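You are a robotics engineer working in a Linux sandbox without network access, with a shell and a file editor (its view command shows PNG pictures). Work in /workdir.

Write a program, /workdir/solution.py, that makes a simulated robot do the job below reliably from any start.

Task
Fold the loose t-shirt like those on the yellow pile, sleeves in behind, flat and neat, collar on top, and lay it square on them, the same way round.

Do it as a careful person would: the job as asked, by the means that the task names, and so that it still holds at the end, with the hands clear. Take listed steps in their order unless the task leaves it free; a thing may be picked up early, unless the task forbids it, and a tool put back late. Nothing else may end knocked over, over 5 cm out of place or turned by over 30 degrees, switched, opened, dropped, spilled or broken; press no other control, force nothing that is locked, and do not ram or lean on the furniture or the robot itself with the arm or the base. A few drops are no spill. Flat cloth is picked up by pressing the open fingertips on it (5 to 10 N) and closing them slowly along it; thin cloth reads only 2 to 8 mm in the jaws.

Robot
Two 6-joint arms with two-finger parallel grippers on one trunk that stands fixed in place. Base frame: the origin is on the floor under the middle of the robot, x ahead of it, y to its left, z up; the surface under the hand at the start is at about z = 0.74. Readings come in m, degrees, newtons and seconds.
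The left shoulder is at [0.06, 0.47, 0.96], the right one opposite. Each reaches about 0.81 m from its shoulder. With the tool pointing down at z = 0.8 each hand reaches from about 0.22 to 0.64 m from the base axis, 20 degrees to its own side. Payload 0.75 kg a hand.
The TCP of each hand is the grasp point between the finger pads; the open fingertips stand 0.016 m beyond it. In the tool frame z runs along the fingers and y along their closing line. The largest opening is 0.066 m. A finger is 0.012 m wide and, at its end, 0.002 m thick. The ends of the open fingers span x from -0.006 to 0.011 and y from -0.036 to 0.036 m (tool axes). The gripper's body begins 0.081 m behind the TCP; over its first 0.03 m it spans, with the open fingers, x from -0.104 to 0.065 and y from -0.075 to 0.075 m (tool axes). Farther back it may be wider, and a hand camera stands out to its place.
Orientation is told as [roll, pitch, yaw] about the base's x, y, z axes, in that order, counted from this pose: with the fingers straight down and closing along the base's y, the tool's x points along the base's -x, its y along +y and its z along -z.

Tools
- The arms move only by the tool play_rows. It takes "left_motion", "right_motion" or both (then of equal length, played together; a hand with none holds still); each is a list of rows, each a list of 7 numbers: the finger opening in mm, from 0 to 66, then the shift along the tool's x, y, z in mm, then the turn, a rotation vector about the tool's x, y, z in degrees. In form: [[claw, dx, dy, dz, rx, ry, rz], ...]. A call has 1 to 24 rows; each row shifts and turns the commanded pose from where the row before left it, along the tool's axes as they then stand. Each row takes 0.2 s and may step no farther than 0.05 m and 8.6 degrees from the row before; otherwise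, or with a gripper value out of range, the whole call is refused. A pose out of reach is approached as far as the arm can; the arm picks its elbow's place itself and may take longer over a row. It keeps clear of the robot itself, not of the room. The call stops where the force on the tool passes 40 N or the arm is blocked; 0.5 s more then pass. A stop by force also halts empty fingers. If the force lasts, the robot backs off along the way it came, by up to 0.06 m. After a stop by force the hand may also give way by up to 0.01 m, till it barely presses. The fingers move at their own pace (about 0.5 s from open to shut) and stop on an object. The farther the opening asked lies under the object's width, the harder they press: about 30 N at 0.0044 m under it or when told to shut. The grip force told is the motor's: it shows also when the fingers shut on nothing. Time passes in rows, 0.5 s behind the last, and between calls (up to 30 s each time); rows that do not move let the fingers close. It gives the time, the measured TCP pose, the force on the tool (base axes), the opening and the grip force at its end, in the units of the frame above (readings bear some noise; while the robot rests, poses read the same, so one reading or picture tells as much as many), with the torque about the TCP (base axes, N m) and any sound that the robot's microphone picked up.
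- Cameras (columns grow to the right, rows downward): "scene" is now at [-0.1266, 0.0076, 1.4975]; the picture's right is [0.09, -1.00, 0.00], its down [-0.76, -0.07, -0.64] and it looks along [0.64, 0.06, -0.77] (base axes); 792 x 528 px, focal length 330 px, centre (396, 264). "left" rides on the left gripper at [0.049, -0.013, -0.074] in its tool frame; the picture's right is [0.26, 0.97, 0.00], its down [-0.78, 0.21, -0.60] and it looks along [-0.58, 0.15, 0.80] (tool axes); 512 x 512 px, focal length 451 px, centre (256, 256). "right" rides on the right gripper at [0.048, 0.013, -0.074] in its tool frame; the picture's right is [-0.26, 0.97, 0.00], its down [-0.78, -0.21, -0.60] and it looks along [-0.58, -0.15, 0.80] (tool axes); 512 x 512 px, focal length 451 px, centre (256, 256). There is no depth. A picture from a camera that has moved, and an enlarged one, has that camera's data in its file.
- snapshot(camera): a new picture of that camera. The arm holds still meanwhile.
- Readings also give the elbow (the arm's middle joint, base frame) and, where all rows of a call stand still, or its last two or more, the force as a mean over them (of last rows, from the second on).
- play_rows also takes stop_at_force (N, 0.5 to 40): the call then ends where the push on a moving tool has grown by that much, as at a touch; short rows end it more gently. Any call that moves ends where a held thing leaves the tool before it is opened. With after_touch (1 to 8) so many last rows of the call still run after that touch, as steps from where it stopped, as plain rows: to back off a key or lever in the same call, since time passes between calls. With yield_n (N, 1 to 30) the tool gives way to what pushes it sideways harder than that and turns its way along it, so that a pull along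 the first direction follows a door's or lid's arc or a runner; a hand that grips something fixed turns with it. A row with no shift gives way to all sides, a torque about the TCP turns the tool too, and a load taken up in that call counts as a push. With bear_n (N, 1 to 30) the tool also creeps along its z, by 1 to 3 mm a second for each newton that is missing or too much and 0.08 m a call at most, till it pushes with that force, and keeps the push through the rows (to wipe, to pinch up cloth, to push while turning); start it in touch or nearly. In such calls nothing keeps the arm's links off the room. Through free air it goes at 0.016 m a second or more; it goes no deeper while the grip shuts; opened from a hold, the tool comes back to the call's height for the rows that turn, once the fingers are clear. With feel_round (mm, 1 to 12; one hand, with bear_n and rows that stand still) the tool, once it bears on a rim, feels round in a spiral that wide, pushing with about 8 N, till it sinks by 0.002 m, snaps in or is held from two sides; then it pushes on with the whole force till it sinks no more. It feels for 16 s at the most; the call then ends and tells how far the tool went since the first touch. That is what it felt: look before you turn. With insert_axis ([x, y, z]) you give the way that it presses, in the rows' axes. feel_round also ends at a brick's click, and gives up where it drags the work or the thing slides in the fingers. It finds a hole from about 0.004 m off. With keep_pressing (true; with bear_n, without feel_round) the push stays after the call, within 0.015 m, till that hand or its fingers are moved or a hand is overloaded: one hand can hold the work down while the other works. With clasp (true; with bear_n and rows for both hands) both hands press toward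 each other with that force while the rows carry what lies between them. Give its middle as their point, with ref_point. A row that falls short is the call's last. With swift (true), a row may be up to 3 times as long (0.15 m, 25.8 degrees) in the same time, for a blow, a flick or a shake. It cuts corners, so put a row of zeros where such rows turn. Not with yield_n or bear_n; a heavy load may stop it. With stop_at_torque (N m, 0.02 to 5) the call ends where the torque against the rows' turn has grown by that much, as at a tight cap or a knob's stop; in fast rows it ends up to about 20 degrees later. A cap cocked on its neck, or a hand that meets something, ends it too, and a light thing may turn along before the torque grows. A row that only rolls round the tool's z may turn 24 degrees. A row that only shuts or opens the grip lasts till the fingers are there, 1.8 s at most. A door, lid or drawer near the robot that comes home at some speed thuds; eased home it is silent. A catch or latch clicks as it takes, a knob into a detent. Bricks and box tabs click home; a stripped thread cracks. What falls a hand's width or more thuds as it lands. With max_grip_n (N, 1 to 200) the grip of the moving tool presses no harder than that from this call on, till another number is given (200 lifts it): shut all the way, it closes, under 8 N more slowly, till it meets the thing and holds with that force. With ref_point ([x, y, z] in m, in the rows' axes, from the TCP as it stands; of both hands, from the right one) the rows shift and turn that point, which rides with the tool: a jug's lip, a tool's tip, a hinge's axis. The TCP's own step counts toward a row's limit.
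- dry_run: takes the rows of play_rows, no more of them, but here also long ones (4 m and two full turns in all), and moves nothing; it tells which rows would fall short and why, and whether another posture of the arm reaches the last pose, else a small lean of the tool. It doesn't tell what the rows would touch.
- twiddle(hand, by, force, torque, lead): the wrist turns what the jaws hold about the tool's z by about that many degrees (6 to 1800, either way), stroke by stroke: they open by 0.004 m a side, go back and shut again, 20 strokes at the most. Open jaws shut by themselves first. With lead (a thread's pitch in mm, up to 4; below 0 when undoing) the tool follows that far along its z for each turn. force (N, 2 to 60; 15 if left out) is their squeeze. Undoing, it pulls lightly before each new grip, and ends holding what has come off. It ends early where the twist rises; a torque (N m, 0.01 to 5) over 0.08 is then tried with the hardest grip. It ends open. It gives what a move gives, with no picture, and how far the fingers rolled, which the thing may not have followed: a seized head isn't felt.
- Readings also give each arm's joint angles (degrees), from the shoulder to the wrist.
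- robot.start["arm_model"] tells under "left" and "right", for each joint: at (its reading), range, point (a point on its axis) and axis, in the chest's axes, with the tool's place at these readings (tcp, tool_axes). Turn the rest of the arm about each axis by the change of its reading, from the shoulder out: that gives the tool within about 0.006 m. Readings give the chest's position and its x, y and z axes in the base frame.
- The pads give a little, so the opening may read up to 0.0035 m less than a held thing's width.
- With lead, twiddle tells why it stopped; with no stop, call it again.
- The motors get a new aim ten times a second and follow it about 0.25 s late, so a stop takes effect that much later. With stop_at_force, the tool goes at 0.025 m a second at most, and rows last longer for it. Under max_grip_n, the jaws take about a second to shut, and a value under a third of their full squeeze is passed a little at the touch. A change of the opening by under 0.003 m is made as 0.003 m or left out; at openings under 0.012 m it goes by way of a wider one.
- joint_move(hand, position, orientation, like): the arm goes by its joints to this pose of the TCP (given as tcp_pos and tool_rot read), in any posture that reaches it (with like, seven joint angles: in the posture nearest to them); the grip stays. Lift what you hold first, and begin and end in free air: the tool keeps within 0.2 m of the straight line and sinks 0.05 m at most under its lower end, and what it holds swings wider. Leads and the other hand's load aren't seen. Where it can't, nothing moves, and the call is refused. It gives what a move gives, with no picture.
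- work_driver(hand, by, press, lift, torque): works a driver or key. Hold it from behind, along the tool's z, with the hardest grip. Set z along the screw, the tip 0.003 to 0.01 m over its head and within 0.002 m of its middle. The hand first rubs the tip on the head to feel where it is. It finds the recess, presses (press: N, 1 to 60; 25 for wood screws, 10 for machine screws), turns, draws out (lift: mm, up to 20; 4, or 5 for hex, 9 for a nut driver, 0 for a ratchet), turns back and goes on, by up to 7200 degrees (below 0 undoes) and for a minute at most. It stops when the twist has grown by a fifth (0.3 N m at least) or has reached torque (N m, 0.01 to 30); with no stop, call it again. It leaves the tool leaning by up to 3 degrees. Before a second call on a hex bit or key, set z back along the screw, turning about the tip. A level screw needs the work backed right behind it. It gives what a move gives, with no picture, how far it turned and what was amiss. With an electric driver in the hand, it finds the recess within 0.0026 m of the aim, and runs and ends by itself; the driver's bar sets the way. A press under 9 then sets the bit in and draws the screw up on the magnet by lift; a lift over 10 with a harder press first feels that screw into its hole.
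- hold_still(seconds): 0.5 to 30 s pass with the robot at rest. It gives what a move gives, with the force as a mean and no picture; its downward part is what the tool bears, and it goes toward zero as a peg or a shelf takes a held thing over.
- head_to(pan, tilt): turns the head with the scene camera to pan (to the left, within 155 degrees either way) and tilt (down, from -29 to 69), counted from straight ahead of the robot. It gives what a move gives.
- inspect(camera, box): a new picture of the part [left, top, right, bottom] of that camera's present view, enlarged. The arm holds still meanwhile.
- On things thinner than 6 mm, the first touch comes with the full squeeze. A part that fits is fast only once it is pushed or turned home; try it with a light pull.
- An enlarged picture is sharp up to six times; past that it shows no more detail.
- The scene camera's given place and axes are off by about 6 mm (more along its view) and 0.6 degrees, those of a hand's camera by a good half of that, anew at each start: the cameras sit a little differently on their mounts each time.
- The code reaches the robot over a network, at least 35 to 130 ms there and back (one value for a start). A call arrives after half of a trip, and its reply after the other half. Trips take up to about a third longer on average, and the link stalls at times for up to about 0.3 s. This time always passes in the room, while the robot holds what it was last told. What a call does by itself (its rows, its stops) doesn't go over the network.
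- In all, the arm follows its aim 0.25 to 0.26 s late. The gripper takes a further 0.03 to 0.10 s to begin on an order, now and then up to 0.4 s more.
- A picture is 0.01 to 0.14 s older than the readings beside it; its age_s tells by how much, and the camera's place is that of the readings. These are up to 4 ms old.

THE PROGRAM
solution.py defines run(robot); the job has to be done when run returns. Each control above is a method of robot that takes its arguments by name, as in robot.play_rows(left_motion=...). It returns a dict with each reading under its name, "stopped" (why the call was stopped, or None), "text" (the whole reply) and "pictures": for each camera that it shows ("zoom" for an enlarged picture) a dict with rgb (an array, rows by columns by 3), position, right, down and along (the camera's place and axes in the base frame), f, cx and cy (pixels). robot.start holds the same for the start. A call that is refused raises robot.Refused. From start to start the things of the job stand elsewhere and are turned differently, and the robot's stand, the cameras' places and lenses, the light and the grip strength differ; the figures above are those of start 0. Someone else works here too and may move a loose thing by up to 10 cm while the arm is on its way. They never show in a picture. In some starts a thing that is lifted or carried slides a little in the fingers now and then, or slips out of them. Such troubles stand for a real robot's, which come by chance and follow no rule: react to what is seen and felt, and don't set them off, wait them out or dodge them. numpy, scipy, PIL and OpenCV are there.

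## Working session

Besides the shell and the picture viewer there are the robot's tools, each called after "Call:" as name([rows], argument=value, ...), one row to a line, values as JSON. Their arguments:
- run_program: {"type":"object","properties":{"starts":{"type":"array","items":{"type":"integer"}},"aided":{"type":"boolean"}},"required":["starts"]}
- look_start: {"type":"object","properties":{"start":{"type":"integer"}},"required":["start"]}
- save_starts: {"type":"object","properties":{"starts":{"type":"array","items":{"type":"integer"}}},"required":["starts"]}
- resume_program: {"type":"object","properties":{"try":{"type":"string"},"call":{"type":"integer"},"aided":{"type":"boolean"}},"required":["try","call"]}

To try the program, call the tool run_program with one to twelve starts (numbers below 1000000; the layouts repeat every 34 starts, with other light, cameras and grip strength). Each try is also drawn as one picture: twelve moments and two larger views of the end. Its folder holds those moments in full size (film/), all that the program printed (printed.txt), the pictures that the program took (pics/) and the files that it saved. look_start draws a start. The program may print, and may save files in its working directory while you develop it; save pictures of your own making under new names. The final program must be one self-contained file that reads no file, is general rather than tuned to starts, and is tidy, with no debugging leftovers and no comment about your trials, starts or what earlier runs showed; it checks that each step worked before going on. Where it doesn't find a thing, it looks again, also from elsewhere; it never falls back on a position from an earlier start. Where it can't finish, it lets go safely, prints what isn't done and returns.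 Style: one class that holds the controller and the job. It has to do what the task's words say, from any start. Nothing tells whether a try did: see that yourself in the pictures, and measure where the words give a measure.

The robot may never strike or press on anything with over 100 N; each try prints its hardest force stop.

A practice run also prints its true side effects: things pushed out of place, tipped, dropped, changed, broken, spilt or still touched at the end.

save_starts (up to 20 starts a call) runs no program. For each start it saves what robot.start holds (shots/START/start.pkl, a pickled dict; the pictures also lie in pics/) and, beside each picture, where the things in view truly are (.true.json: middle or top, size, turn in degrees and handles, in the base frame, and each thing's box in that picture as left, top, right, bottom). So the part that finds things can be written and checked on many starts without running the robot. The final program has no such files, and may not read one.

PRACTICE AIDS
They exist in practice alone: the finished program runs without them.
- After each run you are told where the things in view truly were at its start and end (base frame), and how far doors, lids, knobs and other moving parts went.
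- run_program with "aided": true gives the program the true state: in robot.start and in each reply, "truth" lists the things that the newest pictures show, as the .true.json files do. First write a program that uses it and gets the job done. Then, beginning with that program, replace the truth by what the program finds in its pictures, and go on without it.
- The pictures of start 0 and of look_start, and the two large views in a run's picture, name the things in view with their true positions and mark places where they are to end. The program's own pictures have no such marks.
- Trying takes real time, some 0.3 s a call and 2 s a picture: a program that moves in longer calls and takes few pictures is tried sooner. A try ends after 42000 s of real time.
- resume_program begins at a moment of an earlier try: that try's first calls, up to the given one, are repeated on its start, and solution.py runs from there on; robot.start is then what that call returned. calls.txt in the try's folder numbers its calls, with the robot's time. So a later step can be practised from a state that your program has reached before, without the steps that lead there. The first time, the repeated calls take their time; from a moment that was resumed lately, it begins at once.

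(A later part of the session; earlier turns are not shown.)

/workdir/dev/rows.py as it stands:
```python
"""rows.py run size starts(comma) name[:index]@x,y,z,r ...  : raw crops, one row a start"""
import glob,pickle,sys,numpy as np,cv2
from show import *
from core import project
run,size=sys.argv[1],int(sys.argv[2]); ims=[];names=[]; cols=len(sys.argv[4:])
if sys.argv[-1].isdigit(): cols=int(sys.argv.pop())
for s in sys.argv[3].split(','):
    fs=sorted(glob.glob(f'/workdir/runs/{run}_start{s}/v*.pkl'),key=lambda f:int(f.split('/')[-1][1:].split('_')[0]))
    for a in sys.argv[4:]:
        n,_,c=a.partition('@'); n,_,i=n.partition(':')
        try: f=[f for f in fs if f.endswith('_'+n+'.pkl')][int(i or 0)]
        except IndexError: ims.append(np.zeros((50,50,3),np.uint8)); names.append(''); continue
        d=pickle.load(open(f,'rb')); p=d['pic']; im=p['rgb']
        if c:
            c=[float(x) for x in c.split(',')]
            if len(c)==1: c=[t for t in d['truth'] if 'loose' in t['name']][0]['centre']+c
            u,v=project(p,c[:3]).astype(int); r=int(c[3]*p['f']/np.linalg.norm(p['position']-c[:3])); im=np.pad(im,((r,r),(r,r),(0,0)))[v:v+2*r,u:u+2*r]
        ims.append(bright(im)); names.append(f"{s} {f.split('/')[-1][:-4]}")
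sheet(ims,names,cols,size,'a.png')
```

```bash
cd /workdir/dev; cat job.py; cat e11.py; cat devlog.py
```

```text
class Unfinished(Exception):
    """The job cannot be finished."""


class Setback(Exception):
    """A step went wrong, but may be tried again."""


@dataclass
class Bite:
    """A pinch at the cloth's edge: one finger on the cloth, the other on the table beside it."""
    edge: np.ndarray        # the point of the outline that is taken
    out: float              # heading from the cloth over that point
    yaw: float              # of the tool
    lean: int = 0           # of the tool, at the least
    depth: float = 0.030    # of the inner finger inside the edge
    width: float = 0.038    # of the opening
    top: float = 0.0        # height of the cloth's layers
    dip: float = 0.0        # of the outer finger, to get down beside them
    fine: bool = False      # whether to aim again once the fingers are down
    shift: np.ndarray = None

    @property
    def inner(self):
        return self.edge - self.depth * heading(self.out)

    @property
    def middle(self):
        return self.inner + self.width / 2 * heading(self.out)


class ShirtFolder:
    """Folds the shirt on the table and lays it on its pile.

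    Only one hand reaches the pile where it stands, so it is drawn to the middle of the table to take the
    shirt, and then put back.
    """

    PARK = {"left": (np.array([0.28, 0.49, 1.045]), tool(-30), 38),
            "right": (np.array([0.30, -0.30, 1.035]), tool(30), 38)}
    VIEWS = ((15, 50), (0, 56), (30, 45))   # of the head: pan, tilt
    HELD = 0.0008                           # the least opening with cloth in the jaws
    DIPS = (0, 2, 4, -1, 3, 6)              # added to a bite's dip after so many misses
    GRIP = (0.035, 0.046)  # dev

    def __init__(self, robot):
        self.robot = robot
        self.reading = robot.start
        self.goal = {hand: (*self.pose(hand), 1000 * min(self.gap(hand), 0.066)) for hand in HANDS}
        self.trail = []                                         # the way the held cloth has come
        self.misses = dict.fromkeys(HANDS, 0)                   # empty pinches in the present step
        self.mounts = {hand: [] for hand in HANDS}              # errors of the hand cameras' places
        self.offset = {hand: np.zeros(3) for hand in HANDS}     # from the head camera's places to the hands'
        self.window = self.pic = None                           # the head camera's picture of the table
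        self.seen = []                                          # silhouettes of the shirt and of the pile
        self.shirt = self.outline = self.yaw = None             # its measures when open, and how it lies now
        self.pile = self.size = self.home = None
        self.stacked = False

    # Arms

    def pose(self, hand):
        """The place of the fingertips' middle and the tool's axes, as read."""
        axes = Rotation.from_euler("xyz", self.reading[f"{hand}_tool_rot"], degrees=True).as_matrix() @ DOWNWARD
        return self.reading[f"{hand}_tcp_pos"] + axes @ TIP, axes

    def gap(self, hand):
        return self.reading[f"{hand}_finger_gap"]

    def move(self, stations, step=0.046):
        """Go through stations of {hand: (tip, axes, opening in mm)}; False if the robot stopped early."""
        path, last = [], self.goal
        for station in stations:
            station = {hand: (*within_reach(hand, tip, axes), gap) for hand, (tip, axes, gap) in station.items()}
            count = max(max(np.linalg.norm(tip - last[hand][0]) / step,
                            np.degrees(np.linalg.norm(twist(last[hand][1], axes))) / 8.5)
                        for hand, (tip, axes, _) in station.items())
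            for share in np.linspace(0, 1, int(count) + 2)[1:]:
                path.append({hand: (last[hand][0] + share * (tip - last[hand][0]), blend(last[hand][1], axes, share),
                                    last[hand][2] + share * (gap - last[hand][2]))
                             for hand, (tip, axes, gap) in station.items()})
            last = station
        return all(self.play(path[i:i + 24]) for i in range(0, len(path), 24))

    def play(self, path):
        motions = {}
        for hand in path[0]:
            rows = motions[f"{hand}_motion"] = []
            for tip, axes, gap in (row[hand] for row in path):
                old_tip, old_axes, _ = self.goal[hand]
                shift = old_axes.T @ (tip - axes @ TIP - old_tip) + TIP
                rows.append(np.r_[np.clip(gap, 0, 66), 1000 * shift, np.degrees(twist(old_axes, axes))].tolist())
                self.goal[hand] = tip, axes, gap
        self.reading = self.robot.play_rows(**motions)
        stopped = self.reading["stopped"] or "now the measured" in self.reading["text"]
        if stopped:
            for hand in path[0]:
                self.goal[hand] = *self.pose(hand), self.goal[hand][2]
        return not stopped

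    def park(self):
        """Lift the hands straight up, and take them out of the view."""
        for _ in range(3):
            lifted = {hand: (np.r_[tip[:2], max(tip[2], min(tip[2] + 0.06, TABLE + 0.14))], axes, gap)
                      for hand, (tip, axes, gap) in self.goal.items()}
            self.move([lifted, self.PARK])
            if all(np.linalg.norm(self.pose(hand)[0] - self.PARK[hand][0]) < 0.02 for hand in HANDS):
                return
            self.goal = {hand: (*self.pose(hand), self.goal[hand][2]) for hand in HANDS}

    # Eyes

    def face(self, pan, tilt):
        self.robot.head_to(pan=pan, tilt=tilt)
        pic = self.robot.snapshot(camera="scene")["pictures"]["scene"]
        uv = project(pic, [flat((x, y)) for x in (0.2, 0.8) for y in (-0.34, 0.62)])
        size = np.array(pic["rgb"].shape[1::-1]) - 1
        self.window = np.clip([uv.min(0), uv.max(0)], 0, size).astype(int).ravel().tolist()

    def table_picture(self):
        return self.robot.inspect(camera="scene", box=self.window)["pictures"]["zoom"]

    def hand_picture(self, hand):
        pic = dict(self.robot.snapshot(camera=hand)["pictures"][hand])
        error = mount_error(pic, *self.pose(hand), self.gap(hand)) if self.gap(hand) > 0.02 else None
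        if error is not None:
            self.mounts[hand].append(error)
        if self.mounts[hand]:
            right, down = np.median(self.mounts[hand], 0)
            pic["position"] = pic["position"] + right * pic["right"] + down * pic["down"]
        return pic

    def tell_apart(self):
        """The silhouettes of the shirt and of the pile; one of them is still where it was."""
        found = outlines(self.pic)[:2]
        if self.stacked:
            return found[:1] * 2
        if len(found) == 1 and self.seen:
            still = max(self.seen, key=lambda old: (distances(old, found[0]) < 0.005).mean())
            found = [still, *outlines(self.pic, still)[:1]]
        if len(found) < 2:
            return []
        return min(permutations(found), key=lambda pair: min(
            (np.linalg.norm(centroid(new) - centroid(old)) for new, old in zip(pair, self.seen)), default=0))

    def look(self, height=0.003):
        """Clear the view, and find the pile and the outline of the shirt, whose edge lies at this height."""
        self.park()
        for view in (None, *self.VIEWS) if self.window else self.VIEWS:
            if view:
                self.face(*view)
            self.pic = self.table_picture()
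            seen = self.tell_apart()
            if seen:
                break
        else:
            raise Unfinished("the shirt and its pile are not both in sight")
        self.seen, eye = seen, self.pic["position"]
        self.outline = eye[:2] + (seen[0] - eye[:2]) * (1 - height / (eye[2] - TABLE))
        self.pile, size = fit_box(eye, seen[1], self.size, 0.0 if self.pile is None else self.pile[2])
        self.note("pile", self.pile, size)
        if self.size is None:
            self.size = size

    def check_unmoved(self):
        """With the hands about to touch down, see that things still lie as in the last look."""
        now = border(self.table_picture(), TABLE)
        now = now[distances(now, np.vstack(self.seen)) < 0.11]
        self.note("moved", (distances(now, border(self.pic, TABLE)) > 0.01).sum(), len(now))
        if (distances(now, border(self.pic, TABLE)) > 0.01).sum() > 80:
            raise Setback("things keep being moved")

    def find_open(self, folded=0):
        """The frame of the shirt (hem's middle, toward the collar) that lies open, or with one side folded."""
        self.look()
        if self.shirt is None:
            frame, self.shirt = measure_shirt(self.outline)
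            return frame
        model = self.shirt["outline"].copy()
        if folded:
            model[:, 1] = folded * np.minimum(folded * model[:, 1], self.half_width(model[:, 0]))
        about = centroid(self.outline)
        origin = about - spin(self.yaw) @ centroid(model)
        points = origin + model[folded * model[:, 1] <= 0] @ spin(self.yaw).T
        shift, angle, gaps = register(self.outline, points[::4], about, 0.024, 30)
        self.note("track", shift, round(angle, 1), round((gaps < 0.012).mean(), 2))
        if (gaps < 0.015).mean() < 0.35:
            raise Setback("the shirt does not lie flat")
        return np.r_[(origin - about - shift) @ spin(angle) + about, self.yaw - angle]

    def find_folded(self, height, lengths):
        """The frame of the middle of the folded shirt, whose length must lie within these limits."""
        self.look(height)
        corners, yaw = fit_corners(self.outline, self.yaw)
        frame = np.r_[corners.mean(0), yaw]
        self.note("folded", frame, 1000 * local(frame, corners).ravel())
        if not lengths[0] < np.ptp(local(frame, corners)[:, 0]) / self.shirt["length"] < lengths[1]:
            raise Setback("the shirt has not taken the shape that it should")
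        return frame

    def find_strip(self):
        return self.find_folded(0.005, (0.75, 1.2))

    def find_packet(self):
        return self.find_folded(0.012, (0.35, 0.68))

    def corner(self, point, out):
        """The point of the outline near a place that stands out farthest along a heading."""
        near = self.outline[np.linalg.norm(self.outline - point[:2], axis=1) < 0.035]
        if not len(near):
            raise Setback("the shirt's edge is not where it should be")
        ahead = near @ heading(out)[:2]
        return flat(near[ahead > ahead.max() - 0.002].mean(0))

    def near_edge(self, frame, v):
        """The point of the folded shirt's near end that lies this far off its axis."""
        uv = local(frame, self.outline)
        u = uv[np.abs(uv[:, 1] - v) < 0.003, 0]
        if not len(u):
            raise Setback("the folded shirt is too narrow")
        return place(frame, u.min(), v)

    def aim(self, hand, bite, touching=False):
        """Set the bite by where the hand's own camera sees the cloth's edge; touching it, the height is known."""
        height = self.pose(hand)[0][2] - 0.003 if touching else TABLE + 0.002 + bite.top / 4
        points = border(self.hand_picture(hand), height) - bite.shift[:2]
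        points = points[np.linalg.norm(points - bite.edge[:2], axis=1) < (0.05 if touching else 0.065)]
        if len(points) < 25:
            self.note("no border", hand)
            return
        shift, angle, gaps = register(self.outline, points, bite.edge[:2], 0.028)
        self.note("aim", hand, touching, len(points), 1000 * shift, 1000 * (bite.shift[:2] + shift), round(angle, 1), round((gaps < 0.004).mean(), 2))
        if bite.lean and not touching:
            along = heading(bite.yaw)[:2]
            shift = shift - 0.5 * (shift @ along) * along
        if (gaps < 0.004).mean() > 0.6:
            bite.shift = bite.shift + np.r_[shift, 0]

    # Handling cloth

    def slide(self, frame, goal, spots, top, route):
        """Press on the cloth at spots {hand: (u, v, tool's yaw)} and take its frame to the goal.

        In a large turn, the route's points (x, y, yaw) bend the way that the spots' middle takes.
        """
        centre = np.mean([spot[:2] for spot in spots.values()], 0)
        start, end = (np.r_[place(f, *centre)[:2], f[2]] for f in (frame, goal))
        points = [start, *np.array(route if abs(goal[2] - frame[2]) > 45 else ()), end]

        def station(share, height):
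            now = curve(points, share)
            poses = {}
            for hand, (u, v, yaw) in spots.items():
                arm = np.array([u, v]) - centre
                arm *= 1 + 0.008 * min(1, 3 * share) / max(np.linalg.norm(arm), 0.01)   # keeps the cloth taut
                poses[hand] = place(now, *arm, height), tool(now[2] + yaw), 30 if len(spots) > 1 else 64
            return poses

        way = np.abs(np.diff(points, axis=0)).sum(0)
        shares = np.linspace(0, 1, int(max(np.hypot(*way[:2]) / 0.022, way[2] / 6, 3)) + 2)
        self.move([station(0, top + 0.06), station(0, top + 0.02)])
        for hand in spots:
            if not self.mounts[hand]:
                self.hand_picture(hand)
        self.check_unmoved()
        if self.move([station(0, top + 0.004), station(0, -0.008)] + [station(share, -0.008) for share in shares]
                     + [station(1, height) for height in (-0.008, top + 0.02, top + 0.06)]):
            self.yaw = goal[2]

    def bring(self, find, goal, slack, spots, top=0.0, route=()):
        """Slide the cloth until it lies within slack (x, y, yaw) of the goal, as the hands reckon places."""
        for attempt in range(4):
            frame = find()
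            self.yaw = frame[2]
            felt = frame + np.mean([self.offset[hand] for hand in spots], 0)
            self.note("bring", felt - goal)
            if (np.abs(felt - goal) < np.multiply(slack, 1 + attempt / 6)).all():
                return frame
            if attempt < 3:
                self.slide(felt, np.array(goal), spots, top, route)
        raise Setback("the shirt does not slide to where the hands can work on it")

    def shut(self, hands, press):
        """Close the fingers slowly while they bear on the cloth; False if the robot stopped early."""
        rows = [{} for _ in range(int(max(1000 * self.gap(hand) - 9 for hand in hands) / 5) + 3)]
        for hand in hands:
            (tip, axes, gap), at = self.goal[hand], self.pose(hand)[0]
            sink = press * np.interp(np.linalg.norm((at - SHOULDER[hand])[:2]), [0.45, 0.68], [0.009, 0.013])
            gaps = [*np.linspace(min(gap, max(1000 * self.gap(hand), 9)), 9, len(rows) - 1), 0]
            for row, gap in zip(rows, gaps):
                row[hand] = np.r_[tip[:2], at[2] - sink], axes, gap
        return self.play(rows)

    def pinch(self, bites):
        """Take the cloth with both hands; a hand that shuts on nothing tries once more."""
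        def over(hands, height):
            poses = {}
            for hand in hands:
                bite = bites[hand]
                tip = bite.middle + bite.shift
                dip = 1.9 + 1.6 * away(hand, tip) @ heading(bite.out) + bite.dip
< truncated lines 304-309 >
... tip)
                poses[hand] = tip, axes, 1000 * bite.width
            return poses

        todo, down = list(bites), (0.008, 0, -0.008, -0.008)
        for hand in todo:
            bites[hand].shift = self.offset[hand]
        self.move([over(todo, 0.075), over(todo, 0.02)])
        self.check_unmoved()
        for hand in todo:
            self.aim(hand, bites[hand])
            self.offset[hand] = bites[hand].shift
        for press in (1, 1.2):
            self.move([over(todo, height) for height in (0.018, *down)])
            for hand in (hand for hand in todo if bites[hand].fine):
                self.aim(hand, bites[hand], touching=True)
            astray = [hand for hand in todo if bites[hand].fine and np.linalg.norm(
                (bites[hand].middle + bites[hand].shift - self.pose(hand)[0])[:2]) > 0.005]
            if astray:
                self.move([{hand: (self.goal[hand][0] + 0.035 * UP, *self.goal[hand][1:]) for hand in astray}]
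                          + [over(astray, height) for height in (0.022, 0.018, *down)])
            self.shots(todo, "pressed")  # dev
            any(self.shut(todo, press) for _ in range(3))
            self.shots(todo, "pinched")  # dev
            todo = [hand for hand in todo if self.gap(hand) < self.HELD]
            if not todo:
                self.trail = [{hand: (self.pose(hand)[0] + 0.004 * UP, self.goal[hand][1], 0) for hand in bites}]
                return
            before = {hand: bites[hand].shift for hand in todo}
            for hand in todo:
                self.misses[hand] += 1
            self.move([over(todo, 0.012), over(todo, 0.04), over(todo, 0.02)])
            for hand in todo:
                self.aim(hand, bites[hand])
            if any(np.linalg.norm(bites[hand].shift - before[hand]) > 0.015 for hand in todo):
                break
        self.release(bites)
        raise Setback("the fingers get no hold of the cloth")

    def carry(self, stations, step=0.046, commit=0):
        """Take held cloth along. If it slips out before the last commit stations, lay it back as it was."""
        while stations:
            count = len(stations)
            if not self.move(stations, step):
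                count = 1 + np.argmin([np.linalg.norm(s["left"][0] - self.pose("left")[0]) for s in stations])
            self.trail, stations = self.trail + stations[:count], stations[count:]
            if min(map(self.gap, self.trail[0])) < self.HELD and len(stations) >= commit:
                self.move(self.trail[::-1])
                self.release(self.trail[0])
                raise Setback("the cloth slips out of the fingers")

    def release(self, hands, ahead=0.0, opening=26):
        steps = ((0, 0), (0, 0), (0.4, 0.004), (0.8, 0.016), (1, 0.04), (1, 0.08))
        self.move([{hand: (tip + share * ahead + up * UP, axes, max(gap, opening))
                    for hand, (tip, axes, gap) in self.goal.items() if hand in hands} for share, up in steps])

    # Folding

    def half_width(self, u):
        """Of the folded shirt; the lower half is a little narrower, so that it stays hidden."""
        return self.shirt["half"] * (0.525 + 0.025 * np.asarray(u) / self.shirt["length"])

    def excess_width(self, frame, side):
        """How far the held fold lies outside its place, at the sleeve and at the hem; None if it is hidden."""
        points = border(self.table_picture(), TABLE + 0.003)
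        points = points[distances(points, self.outline) < 0.2]
        u, v = local(frame, points).T
        resting = points[(side * v < 0.03) & (u < 0.46)]
        if len(resting) < 40:
            return None
        shift, angle, _ = register(self.outline, resting[::2], place(frame, 0.2, 0)[:2], 0.012)
        u, v = local(np.r_[place(frame, 0.2, 0)[:2] + shift, frame[2] + angle], points).T + [[0.2], [0]]
        fold = (np.abs(side * v - 0.11) < 0.045) & (u > 0.02) & (u < 0.385)
        if fold.sum() < 40 or np.ptp(u[fold]) < 0.08:
            return None
        at = np.array([0.36, 0.02])
        self.note("rest", len(resting), 1000 * shift, round(angle, 1), fold.sum(), round(u[fold].max(), 2))
        return side * np.polyval(fit_line(u[fold], v[fold]), at) - self.half_width(at)

    def fold_side(self, frame, side):
        """Fold one side over with its sleeve. The collar lies to the left."""
        yaw, inward = frame[2], heading(frame[2] - 90 * side)
        cuff, hem = place(frame, *(self.shirt["cuff"] * [1, side])), place(frame, 0, self.shirt["half"] * side)
        bites = {"left": Bite(self.corner(cuff, yaw + 76 * side), yaw + 76 * side, yaw - 180 - 14 * side),
                 "right": Bite(self.corner(hem, yaw + 135 * side), yaw + 135 * side, yaw + 45 * side)}
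        ends = {"left": (turn(heading(yaw), 18 * side) @ tool(yaw - 180 + 14 * side), 0.035, 0.046),
                "right": (tool(yaw - 30 * side), 0.024, 0.010)}
        self.pinch(bites)
        stations = [{} for _ in range(14)]
        for hand, (axes, height, slack) in ends.items():
            u, v = local(frame, bites[hand].inner)
            start, travel = flat(self.pose(hand)[0]), 2 * (abs(v) - self.half_width(u)) - slack
            for station, share in zip(stations, np.linspace(0, 1, len(stations) + 1)[1:]):
                along = travel * (share + (1 - np.cos(np.pi * share)) / 2) / 2
                up = 0.45 * travel * np.sin(np.pi * share) + 0.003 + share * (height - 0.003)
                station[hand] = start + along * inward + up * UP, blend(self.goal[hand][1], axes, share), 0
        self.carry(stations, commit=5)
        for _ in range(5):
            excess = self.excess_width(frame, side)
            self.note("excess", None if excess is None else 1000 * excess)
            if excess is None or excess.max() < 0.003:
                break
            pulls = dict(zip(HANDS, np.clip(1.8 * excess, 0, 0.025)))
            self.move([{hand: (tip + pulls[hand] * inward, axes, 0) for hand, (tip, axes, _) in self.goal.items()}], 0.01)
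        self.release(HANDS, 0.008 * inward)
        self.look()
        widest = (side * local(frame, self.outline)[:, 1]).max()
        self.note("widest", widest)
        if widest > self.shirt["half"] + 0.02:
            raise Setback("a side of the shirt does not stay folded")

    def fold_first_side(self):
        frame = self.bring(self.find_open, (0.526, -0.19, 90), (0.016, 0.035, 6),
                           {"left": (0.33, 0.09, -92), "right": (0.11, -0.09, -2)},
                           route=[(0.48, -0.03, 40), (0.57, 0.10, 118)])
        self.fold_side(frame, 1)

    def fold_second_side(self):
        frame = self.bring(lambda: self.find_open(1), (0.34, -0.18, 90), (0.018, 0.035, 6),
                           {"left": (0.395, 0.01, -150), "right": (0.07, 0.0, -30)}, 0.008)
        self.fold_side(frame, -1)

    def fold_in_half(self):
        """Turn the shirt so that its hem is near, and lay its lower half over the sleeves."""
        frame = self.bring(self.find_strip, (0.495, 0.0, 0), (0.015, 0.03, 7),
                           {"left": (0.08, 0.0, -45), "right": (-0.152, 0.0, 90)}, 0.015, [(0.44, 0.0, 40)])
        bites = {hand: Bite(self.near_edge(frame, 0.06 * s), frame[2] + 180, frame[2] - 90 * s, 37, top=0.006, dip=0.5)
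                 for hand, s in SIDE.items()}
        first = np.mean([local(frame, bite.middle)[0] for bite in bites.values()])
        collar = local(frame, self.outline)[:, 0].max()
        self.pinch(bites)
        axes = {hand: self.goal[hand][1] for hand in HANDS}

        def station(u, height):
            return {hand: (place(frame, u, 0.063 * s, height) + bites[hand].shift, axes[hand], 0)
                    for hand, s in SIDE.items()}

        def extent(height):
            """Where the cloth on the table begins and ends, along its axis."""
            u, v = local(frame, border(self.table_picture(), TABLE + height)).T
            u = u[(np.abs(v) < 0.07) & (u > first) & (u < collar + 0.02)]
            return np.percentile(u, [4, 99]) if len(u) > 30 else None

        self.carry([station(first + 0.02 * share, 0.2 * share) for share in np.linspace(0.1, 1, 10)])
        seen = extent(0.004)
        self.note("drawn", collar, seen)
        collar = collar - 0.09 if seen is None else seen[1]
        last = collar - 0.062
        path = [(last - 0.19 * (1 - np.sin(a)), 0.04 + 0.135 * np.cos(a)) for a in np.radians(np.linspace(15, 90, 11))]
        path = [*np.linspace((first + 0.02, 0.2), path[0], 5)[1:-1], *path]
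        self.carry([station(*point) for point in path], 0.034, commit=5)
        for _ in range(2):
            seen = extent(0.012)
            self.note("length", seen, None if seen is None else collar - seen[0])
            excess = 0.0 if seen is None else collar - seen[0] - 0.51 * self.shirt["length"]
            if excess < 0.003:
                break
            last += min(1.8 * excess, 0.02)
            self.move([station(last, 0.04)], 0.01)
        self.release(HANDS, 0.01 * heading(frame[2]), 30)
        self.find_packet()

    # Stacking

    def lay_on_pile(self):
        """Lift the folded shirt by its fold, turn it round, and draw it over the pile from the collar's end."""
        frame = self.find_packet()
        pile, top = self.pile, self.size[2]
        length = np.ptp(local(frame, self.outline)[:, 0])
        depth, width = self.GRIP
        bite = Bite(self.near_edge(frame, 0.0), frame[2] + 180, frame[2] + 90, depth=depth, width=width, top=0.022,
                    dip=0.6)
        first = local(frame, bite.middle)[0]
        self.note("packet", length, "mark", find_print(self.pic, pile, TABLE + top))
        self.pinch({"left": bite})

        def station(at, u, height, yaw):
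            return {"left": (place(at, u, 0.0, height) + bite.shift, tool(yaw), 0)}

        self.carry([station(frame, first + 0.14 * (1 - np.cos(a)), 0.235 * np.sin(a), bite.yaw)
                    for a in np.radians(np.linspace(8, 48, 5))], 0.025)
        self.shot("lift")  # dev
        self.carry([station(frame, first + 0.1 * (1 - np.cos(a)), 0.235 * np.sin(a), bite.yaw)
                    for a in np.radians(np.linspace(58, 90, 4))], 0.025)
        self.shot("hang")  # dev
        start, end, yaw = place(frame, first + 0.1, 0), place(pile, 0.15, 0), pile[2] - 90
        way = [station(np.r_[start[:2] + share * (end - start)[:2], 0], 0, 0.235 + top * min(1, 3 * share),
                       bite.yaw + share * (yaw - bite.yaw)) for share in np.linspace(0, 1, 23)[1:]]
        self.carry(way)
        self.shot("hang")  # dev
        last = depth / 2 - length / 2
        self.carry([station(pile, u, top + height, yaw) for u, height in ((0.14, 0.165), (0.07, 0.15), (0.0, 0.115))], 0.018)
        self.shot("over")  # dev
        self.move([station(pile, u, top + height, yaw) for u, height in ((-0.05, 0.07), (last + 0.01, 0.04), (last, 0.028))], 0.014)
        self.shot("over")  # dev
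        self.release(["left"], -0.008 * heading(pile[2]), 36)
        self.stacked = True
        self.stage = "P"; self.look()  # dev
        self.move([{"left": (place(pile, -0.1, 0, top + 0.2), tool(pile[2]), 60)}]); self.shots(["left"], "top")  # dev

    # The job

    def insist(self, step):
        """Do a step; after a setback, begin it anew with a fresh look."""
        self.misses = dict.fromkeys(HANDS, 0)
        for attempt in range(4):
            try:
                return step()
            except Setback as setback:
                self.note("SETBACK", setback)
                if attempt == 3:
                    raise Unfinished(setback)

    def work(self):
        try:
            for step in (self.fold_first_side, self.fold_second_side, self.fold_in_half, self.lay_on_pile):
                self.insist(step)
        except Unfinished as reason:
            print(f"Not done: the shirt is not folded and on its pile, as {reason}.")
        self.park()
def run(robot):
    sid = start_id(robot); job = Dev(Counter(robot))
    job.GRIP = ((0.035, 0.046), (0.05, 0.062), (0.025, 0.038))[sid % 3]
    job.note('start', sid, job.GRIP)
    try: job.work()
    except Exception: job.note(traceback.format_exc())


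import pickle, sys, time, traceback
np.set_printoptions(precision=3, suppress=True, linewidth=220)
_LOG = open('log.txt', 'w')
class Dev(ShirtFolder):
    k = 0; t0 = time.time(); stage = ''
    TAGS = {'fold_first_side': 'A', 'fold_second_side': 'B', 'fold_in_half': 'H', 'lay_on_pile': 'L', 'put_pile_back': 'P'}
    def note(self, *words):
        print(*[w.round(1) if isinstance(w, np.ndarray) and w.size and np.abs(w).max() > 3 and len(w) != 3 else w for w in words], file=_LOG, flush=True)
    def insist(self, step):
        self.stage = self.TAGS.get(step.__name__, 'X'); self.note('#### step', step.__name__); return super().insist(step)
    def save(self, name, pic):
        self.k += 1
        pickle.dump({'pic': pic, 'read': {k: v for k, v in self.reading.items() if k != 'pictures'}, 'outline': self.outline, 'truth': self.robot.truth}, open(f'v{self.k:02d}_{name}.pkl', 'wb'))
    def table_picture(self, name=None):
        name = self.stage + (name or {'look': 'look', 'check_unmoved': 'hover'}.get(sys._getframe(1).f_code.co_name, 'held'))
        pic = super().table_picture(); self.save(name, pic)
        self.note(f'== v{self.k:02d} {name} call={self.robot.n} t={self.reading["time"]:.0f} real={time.time()-self.t0:.0f}')
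        if 'hover' in name: return pic
        for t in self.robot.truth or []:
            if 'loose' in t['name']: self.note('   truth', {k: v for k, v in t.items() if k not in ('box', 'name')})
        self.note('   piles', [(t['centre'], round(t['yaw'] + 90)) for t in self.robot.truth or [] if t['name'] == 'folded t-shirt'])
        return pic
    shot = table_picture
    def hand_picture(self, hand, name='above'):
        pic = super().hand_picture(hand); self.save(f'{self.stage}{name}_{hand}', pic); return pic
    def shots(self, hands, name):
        for hand in hands: self.save(f'{self.stage}{name}_{hand}', self.robot.snapshot(camera=hand)['pictures'][hand])
    def play(self, path, *a):
        want = dict(path[-1]); ok = super().play(path, *a); l = self.reading
        text = [x for x in l['text'].split('\n') if x and not x.startswith(('left_', 'right_', 'time', 'chest', 'head', 'left joints', 'right joints', 'stops so far', 'truth'))]
        self.note(f'  #{self.robot.n} n={len(path)}', *[f"{h[0]}:{self.pose(h)[0]} e={(1000*(self.pose(h)[0]-want[h][0])).round().astype(int)} F={np.round(l[h+'_wrist_force']).astype(int)} g={1000*self.gap(h):.1f}" for h in want], text or l['stopped'] or '')
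        return ok
class Counter:
    def __init__(s, robot): s._r = robot; s.n = 0; s.start = robot.start; s.Refused = robot.Refused; s.truth = None
    def __getattr__(s, name):
        def call(**kw):
            s.n += 1; r = getattr(s._r, name)(**kw); s.truth = r.get('truth'); return r
        return call
```

```bash
cd /workdir/dev; sed -i 's/im=np.pad(im,((r,r),(r,r),(0,0)))\[v:v+2\*r,u:u+2\*r\]/P=r+1200; im=np.pad(im,((P,P),(P,P),(0,0)))[v+P-r:v+P+r,u+P-r:u+P+r]/' rows.py; ls ../runs/012_start0 | tr '\n' ' '; python3 rows.py 012 260 0,1,2,9,14,19 Hlook:1@0.27 Llook:0@0.16 Llift:0@0.47,0,0.85,0.2 Lhang:0@0.51,0,0.88,0.2 Lover:0@0.2 Plook:0@0.17 6 && echo ok
```

```text
calls.txt film film.png log.txt pics printed.txt solution.py v01_Alook.pkl v02_Aabove_left.pkl v03_Aabove_right.pkl v04_Ahover.pkl v05_Alook.pkl v06_Ahover.pkl v07_Aabove_left.pkl v08_Aabove_right.pkl v09_Apressed_left.pkl v10_Apressed_right.pkl v11_Apinched_left.pkl v12_Apinched_right.pkl v13_Aheld.pkl v14_Aheld.pkl v15_Aheld.pkl v16_Alook.pkl v17_Blook.pkl v18_Bhover.pkl v19_Blook.pkl v20_Bhover.pkl v21_Babove_left.pkl v22_Babove_right.pkl v23_Bpressed_left.pkl v24_Bpressed_right.pkl v25_Bpinched_left.pkl v26_Bpinched_right.pkl v27_Bheld.pkl v28_Bheld.pkl v29_Bheld.pkl v30_Blook.pkl v31_Hlook.pkl v32_Hhover.pkl v33_Hlook.pkl v34_Hhover.pkl v35_Habove_left.pkl v36_Habove_right.pkl v37_Hpressed_left.pkl v38_Hpressed_right.pkl v39_Hpinched_left.pkl v40_Hpinched_right.pkl v41_Hheld.pkl v42_Hheld.pkl v43_Hlook.pkl v44_Llook.pkl v45_Lhover.pkl v46_Labove_left.pkl v47_Lpressed_left.pkl v48_Lpinched_left.pkl v49_Llift.pkl v50_Lhang.pkl v51_Lhang.pkl v52_Lover.pkl v53_Lover.pkl v54_Plook.pkl v55_Ptop_left.pkl ok
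```

View /workdir/view/a.png

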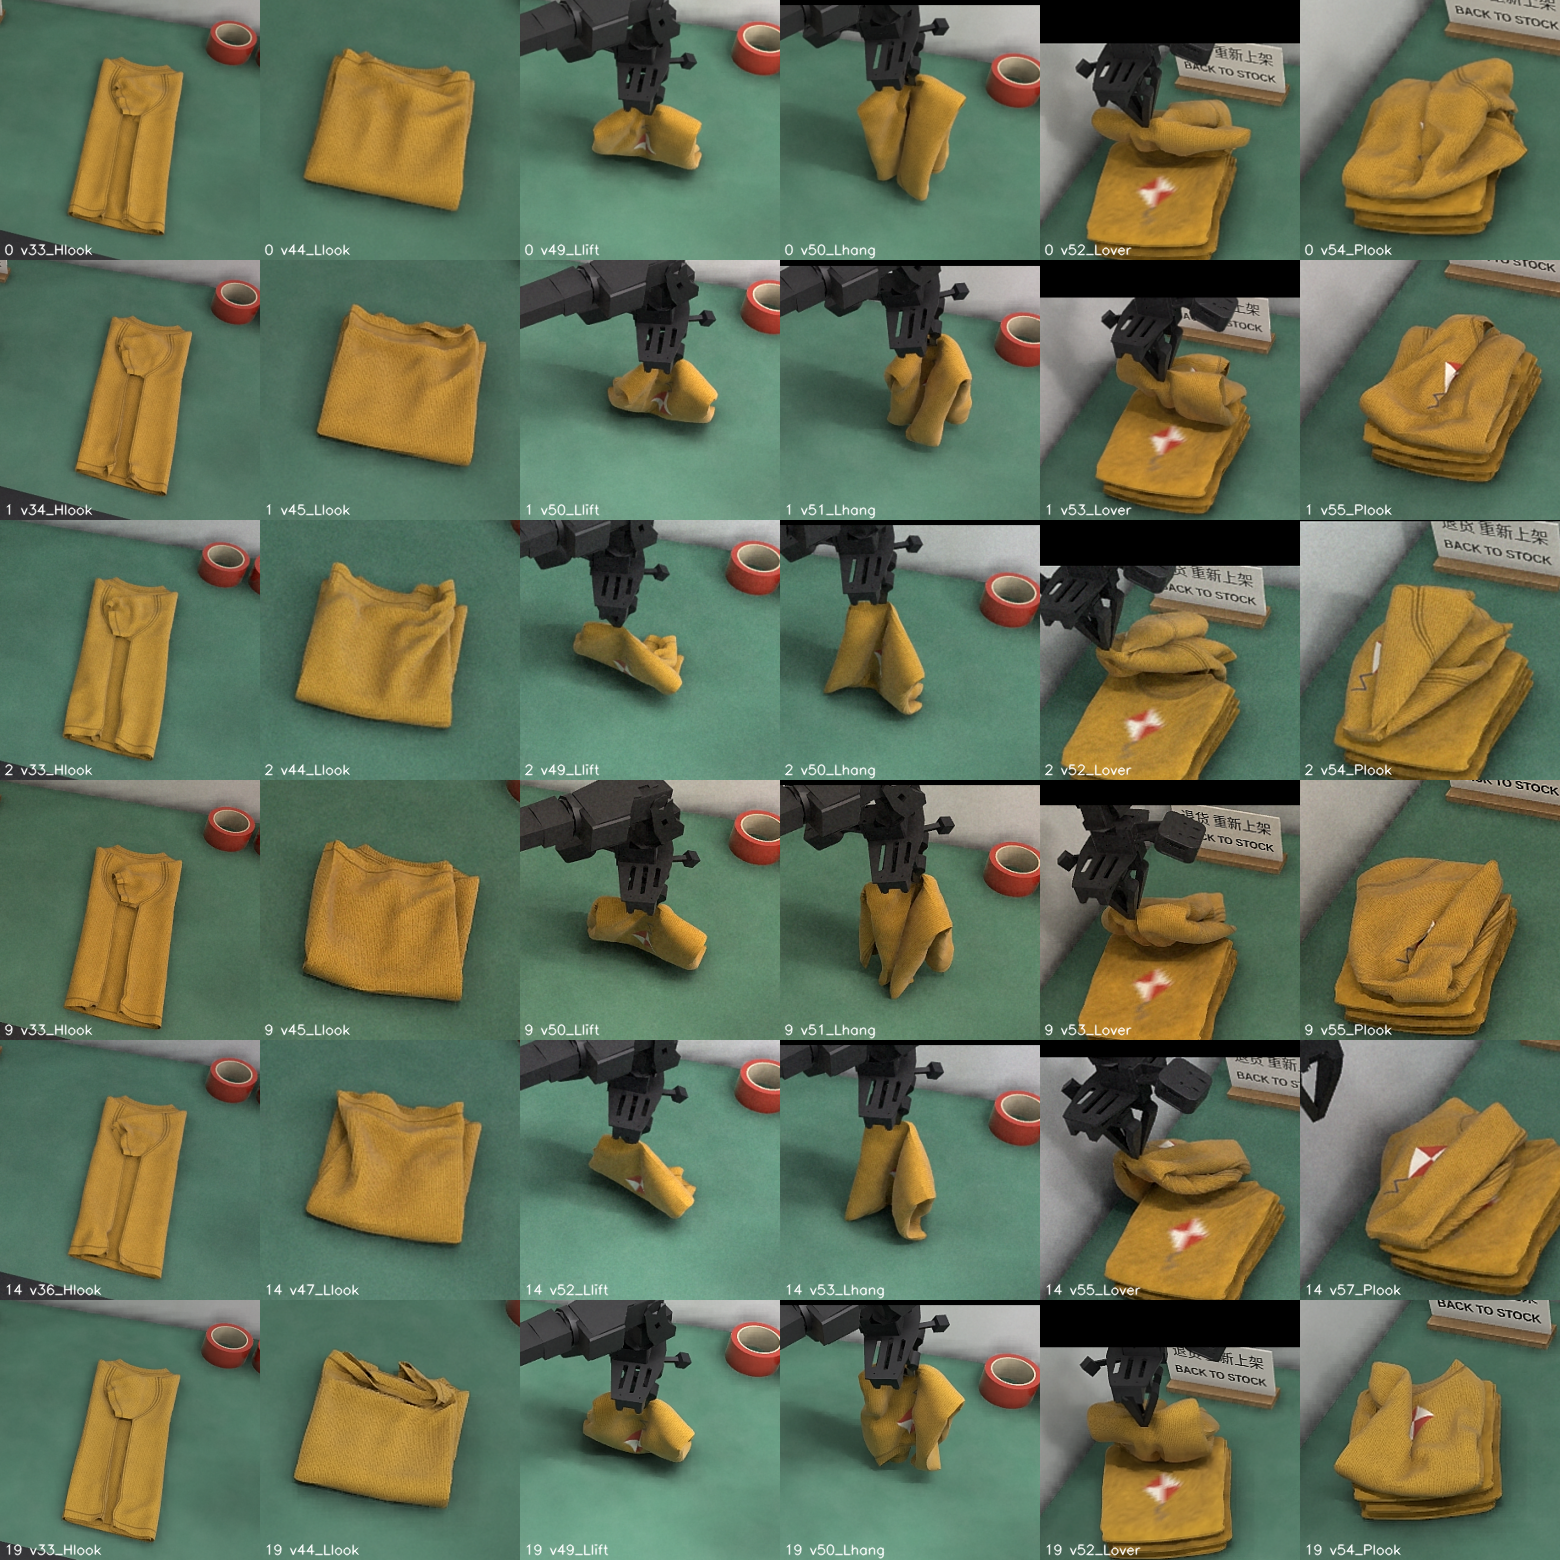

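```bash
cd /workdir/dev; sed -n '/def fold_first_side/,$p' job10.py; sed -n '/def over(hands/,/return poses/p' job.py; diff core.py core10.py
```

```text
    def fold_first_side(self):
        frame = self.bring(self.find_open, (0.526, -0.19, 90), (0.016, 0.035, 6),
                           {"left": (0.33, 0.09, -92), "right": (0.11, -0.09, -2)}, route=self.ROUTE)
        self.fold_side(frame, 1)

    def fold_second_side(self):
        frame = self.bring(lambda: self.find_open(1), (0.34, -0.18, 90), (0.018, 0.035, 6),
                           {"left": (0.395, 0.01, -150), "right": (0.07, 0.0, -30)}, 0.008)
        self.fold_side(frame, -1)
        self.yaw -= 180     # from here on it points from the end that is to lie near

    def fold_in_half(self):
        """Turn the shirt so that its collar is near, and lay its upper half over the lower one."""
        frame = self.bring(self.find_strip, (0.503, 0.0, 0), (0.015, 0.03, 4),
                           {"left": (-0.152, 0.0, -90), "right": (0.072, 0.0, 45)}, 0.015, [(0.44, 0.0, -45)])
        bites = self.shoulder_bites(frame)
        uv = local(frame, self.outline)
        hem = np.median(uv[(np.abs(uv[:, 1]) < 0.03) & (uv[:, 0] > 0), 0])
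        first, inner = np.mean([local(frame, [bite.middle, bite.inner])[:, 0] for bite in bites.values()], 0)
        depth = np.mean([bite.depth for bite in bites.values()])
        self.pinch(bites)
        held = {hand: (local(frame, bite.middle)[1] + SIDE[hand] * 0.003, bite.shift, self.goal[hand][1])
                for hand, bite in bites.items()}

        def station(u, height, aside=0.0, ahead=0.0, above=0.0):
            poses = {}
            for hand, (v, shift, axes) in held.items():
                v = SIDE[hand] * np.sqrt(v ** 2 - ahead ** 2 - above ** 2) + aside
                poses[hand] = place(frame, u + SIDE[hand] * ahead, v, height + SIDE[hand] * above) + shift, axes, 0
            return poses

        self.carry([station(first + 0.02 * share, 0.21 * share) for share in np.linspace(0.1, 1, 10)])
        for lag, sweep, power in self.FLIP:  # dev
            uv = local(frame, border(self.table_picture(), TABLE + 0.004))
            seen = uv[(np.abs(uv[:, 1]) < 0.03) & (uv[:, 0] > 0), 0]
            drawn = hem - np.median(seen) if len(seen) > 5 else 0.105
            self.note("drawn", len(seen), drawn, "hem", hem, "first", first, "FLIP", lag, sweep, power)
            last = hem - drawn - depth + 0.035
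            radius = (hem - inner - 0.02) / 2
            path = []
            for share in np.linspace(0.11, 1, 12):
                a = share * np.pi / 2
                twisted = lag * np.sin(np.pi * share ** 1.5)
                path.append((last - radius * (1 - np.sin(a)) ** power, 0.032 + (0.9 * radius - 0.032) * np.cos(a),
                             -sweep * np.interp(share, [0, 0.4, 1], [0, 1, 0]), twisted * np.cos(a), -twisted * np.sin(a)))
            path = [*np.linspace((first + 0.02, 0.21, 0, 0, 0), path[0], 6)[1:-1], *path]
            for part in (path[:9], path[9:12], path[12:]):  # dev
                self.carry([station(*point) for point in part], 0.034, commit=12)
                self.shot("flipped")  # dev
            if (lag, sweep, power) != self.FLIP[-1]:  # dev
                self.move([station(last - radius * (1 - np.sin(a)), 0.032 + (0.9 * radius - 0.032) * np.cos(a)) for a in np.radians([75, 60, 45, 30, 15])] + [station(first + 0.05, 0.2), station(first + 0.02, 0.21)])  # dev
        self.release(0.01 * heading(frame[2]), 30)
        self.find_packet()

    # Stacking

    def draw_pile(self, goal):
        """Press on the pile and draw it to the goal, keeping to the near side of the table."""
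        start, end = (frame + self.offset["left"] for frame in (self.pile, goal))
        via = (start + end) / 2
        if abs(start[1] - end[1]) > 0.15:
            via[0] = min(via[0], min(start[0], end[0]) + 0.02)

        def station(share, height):
            at = curve([start, via, end], share)
            return {"left": (flat(at, height), tool(at[2] - via[2]), 62)}

        height = self.size[2] + 0.016
        self.move([station(0, height + 0.06), station(0, height + 0.016), station(0, height + 0.008)])
        self.check_unmoved()
        self.home = self.pile if self.home is None else self.home
        for height in np.arange(height, 0.0, -0.007):
            before = self.pose("left")[0][2]
            if not self.move([station(0, height)]) or before - self.pose("left")[0][2] < 0.003:
                break
        top = self.pose("left")[0][2] - TABLE
        self.note("top", top, height)
        shares = np.linspace(0, 1, int(max(np.linalg.norm((end - start)[:2]) / 0.022, abs(end - start)[2] / 4)) + 3)
        self.move([station(share, top - 0.01) for share in (0, shares[1] / 3, *shares[1:], 1)]
                  + [station(1, top + height) for height in (0.03, 0.08)])

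    def bring_pile(self, goal, slack):
        """Draw the pile until it stands within slack (x, y, yaw) of the goal."""
        for attempt in range(4):
            self.note("bring pile", self.pile - goal)
            if (np.abs(self.pile - goal) < np.multiply(slack, 1 + attempt / 3)).all():
                return
            if attempt < 3:
                self.draw_pile(goal)
                self.look(0.012)
        raise Setback("the pile does not slide to its place")

    def lay_on_pile(self):
        """Set the pile in front of the folded shirt, and draw the shirt by its fold up over the pile's collar end."""
        frame = self.bring(self.find_packet, (0.632, 0.0, 0), (0.02, 0.035, 10), {"right": (-0.04, 0.0, 42)}, 0.025)
        before = centroid(self.outline)
        self.bring_pile(np.r_[place(frame, -0.285, 0)[:2], frame[2]], (0.014, 0.02, 5))
        if np.linalg.norm(centroid(self.outline) - before) > 0.008:
            raise Setback("things keep being moved")
        pile, top = self.pile, self.size[2]
        mark = find_print(self.pic, frame, TABLE + 0.033)
        bites = {hand: self.end_bite(frame, 0.062 * s, depth=0.035, width=0.045, top=0.022, dip=0.6)
                 for hand, s in SIDE.items()}
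        first, inner = np.mean([local(frame, [bite.middle, bite.inner])[:, 0] for bite in bites.values()], 0)
        self.pinch(bites)
        held = {hand: (local(frame, bite.middle)[1] + SIDE[hand] * 0.003, bite.shift, self.goal[hand][1])
                for hand, bite in bites.items()}

        def station(at, u, height):
            return {hand: (place(at, u, v, height) + shift, turn(UP, at[2] - frame[2]) @ axes, 0)
                    for hand, (v, shift, axes) in held.items()}

        high, low = top + 0.12, top + 0.028
        self.carry([station(frame, first, 0.02), station(frame, first - 0.004, 0.05),
                    station(frame, first - 0.008, 0.085), station(pile, 0.13, high - 0.02)], 0.018)
        at, u = pile.copy(), inner + 0.004
        self.move([station(at, 0.07, high), station(at, 0.03, high)], 0.018)
        self.shot("over")  # dev
        self.move([station(at, -0.03, 0.7 * high + 0.3 * low)], 0.018)
        self.shot("over")  # dev
        self.move([station(at, u, low + 0.01)], 0.018)
        for _ in range(3):
            seen = find_print(self.table_picture(), pile, TABLE + top + 0.03)
            miss = np.array([inner - 0.018 - u, 0.0])
            if mark is not None and seen is not None:
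                miss = local(frame, mark) - local(pile, seen) - [0.004, 0]
            self.note("miss", mark, seen, 1000 * miss, "open loop", 1000 * (inner - 0.018 - u))
            u += np.clip(miss[0], -0.04, 0)
            at[:2] = place(at, 0, np.clip(miss[1], -0.025, 0.025))[:2]
            self.move([station(at, u, low)], 0.008)
            if miss[0] > -0.008 and abs(miss[1]) < 0.008:
                break
        self.release(-0.008 * heading(pile[2]), 36)
        self.stacked, self.size = True, self.size + [0.0, 0.0, 0.025]

    def arc_home(self):
        """Length and swing of the next push: half of a double arc while the way is long, then a single one."""
        way = self.home - self.pile
        length, bearing = np.hypot(*way[:2]), np.degrees(np.arctan2(*way[1::-1])) - 90 - self.pile[2]
        if length > 0.14:
            length, swing = length / 2, 2 * bearing - way[2] / 2
        else:
            swing = np.clip(2 * bearing, way[2] - 4, way[2] + 4)
            length = way[:2] @ heading(self.pile[2] + 90 + swing / 2)[:2]
        return length, np.clip(swing, -400 * abs(length), 400 * abs(length))

    def push_pile(self, hand, length, swing, error):
        """Push the pile along an arc with the fingertips, low on its right side. Returns where it should end."""
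        contact = np.clip(0.0056 * np.radians(swing) / length, -0.04, 0.04)

        def station(share, back, height):
            frame = veer(self.pile, share * length, share * swing)
            tip = place(frame, contact, -self.size[1] / 2 - 0.004 - error[0] - back, height) + self.offset[hand]
            return {hand: (tip, tool(frame[2] + 90 - error[1], 35), 62)}

        shares = np.linspace(0, 1, int(length / 0.016) + 3)
        while hand == "right" and len(shares) > 3 and not reaches(hand, *station(shares[-1], 0, 0.006)[hand][:2]):
            shares = shares[:-1]
        self.move([station(0, 0.04, 0.2), station(0, 0.04, 0.05)])
        self.check_unmoved()
        self.move([station(0, 0.035, 0.012), station(0, 0.02, 0.007)] + [station(share, 0, 0.006) for share in shares]
                  + [station(shares[-1], *pose) for pose in ((0, 0.006), (0.04, 0.02), (0.05, 0.2))])
        return veer(self.pile, shares[-1] * length, shares[-1] * swing)

    def put_pile_back(self):
        """With the shirt on it, the pile is pushed from the side, so that the shirt is not creased."""
        if self.home is None:
            return
        self.look()
        errors = {hand: np.zeros(2) for hand in HANDS}      # by how much a push ends ahead, and turned
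        for _ in range(7 * self.stacked):
            length, swing = self.arc_home()
            self.note("push", self.pile - self.home, round(length, 3), round(swing, 1))
            if length < 0.007:
                break
            hand = "right" if self.pile[1] < 0.13 else "left"
            self.pile = planned = self.push_pile(hand, length, swing, errors[hand])
            self.look()
            errors[hand] += np.clip([local(planned, self.pile)[1], self.pile[2] - planned[2]], [-0.02, -8], [0.02, 8])
            self.note("pushed", hand, 1000 * local(planned, self.pile), round(self.pile[2] - planned[2], 1), errors[hand])
        self.bring_pile(self.home, (0.028, 0.028, 15) if self.stacked else (0.008, 0.008, 3))

    # The job

    def insist(self, step):
        """Do a step; after a setback, begin it anew with a fresh look."""
        self.misses = dict.fromkeys(HANDS, 0)
        for attempt in range(4):
            try:
                return step()
            except Setback as setback:
                self.note("SETBACK", setback)
                if attempt == 3:
                    raise Unfinished(setback)

    def work(self):
        jobs = {"the shirt is not folded and on its pile":
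                (self.fold_first_side, self.fold_second_side, self.fold_in_half, self.lay_on_pile),
                "the pile is not back in its place": (self.put_pile_back,)}
        for failure, steps in jobs.items():
            try:
                for step in steps:
                    self.insist(step)
            except Unfinished as reason:
                print(f"Not done: {failure}, as {reason}.")
        self.park()
        def over(hands, height):
            poses = {}
            for hand in hands:
                bite = bites[hand]
                tip = bite.middle + bite.shift
                dip = 1.9 + 1.6 * away(hand, tip) @ heading(bite.out) + bite.dip
                dip += self.DIPS[self.misses[hand] % len(self.DIPS)]
                axes = turn(heading(bite.out + 90), dip) @ level(hand, tip, bite.yaw, bite.lean)
                if height > 0:
                    tip = tip + (height + bite.top) * UP
                else:
                    tip = tip + (height + 0.007 * np.hypot(*axes[:2, 2])) * UP - 0.005 * away(hand, tip)
                poses[hand] = tip, axes, 1000 * bite.width
            return poses
```

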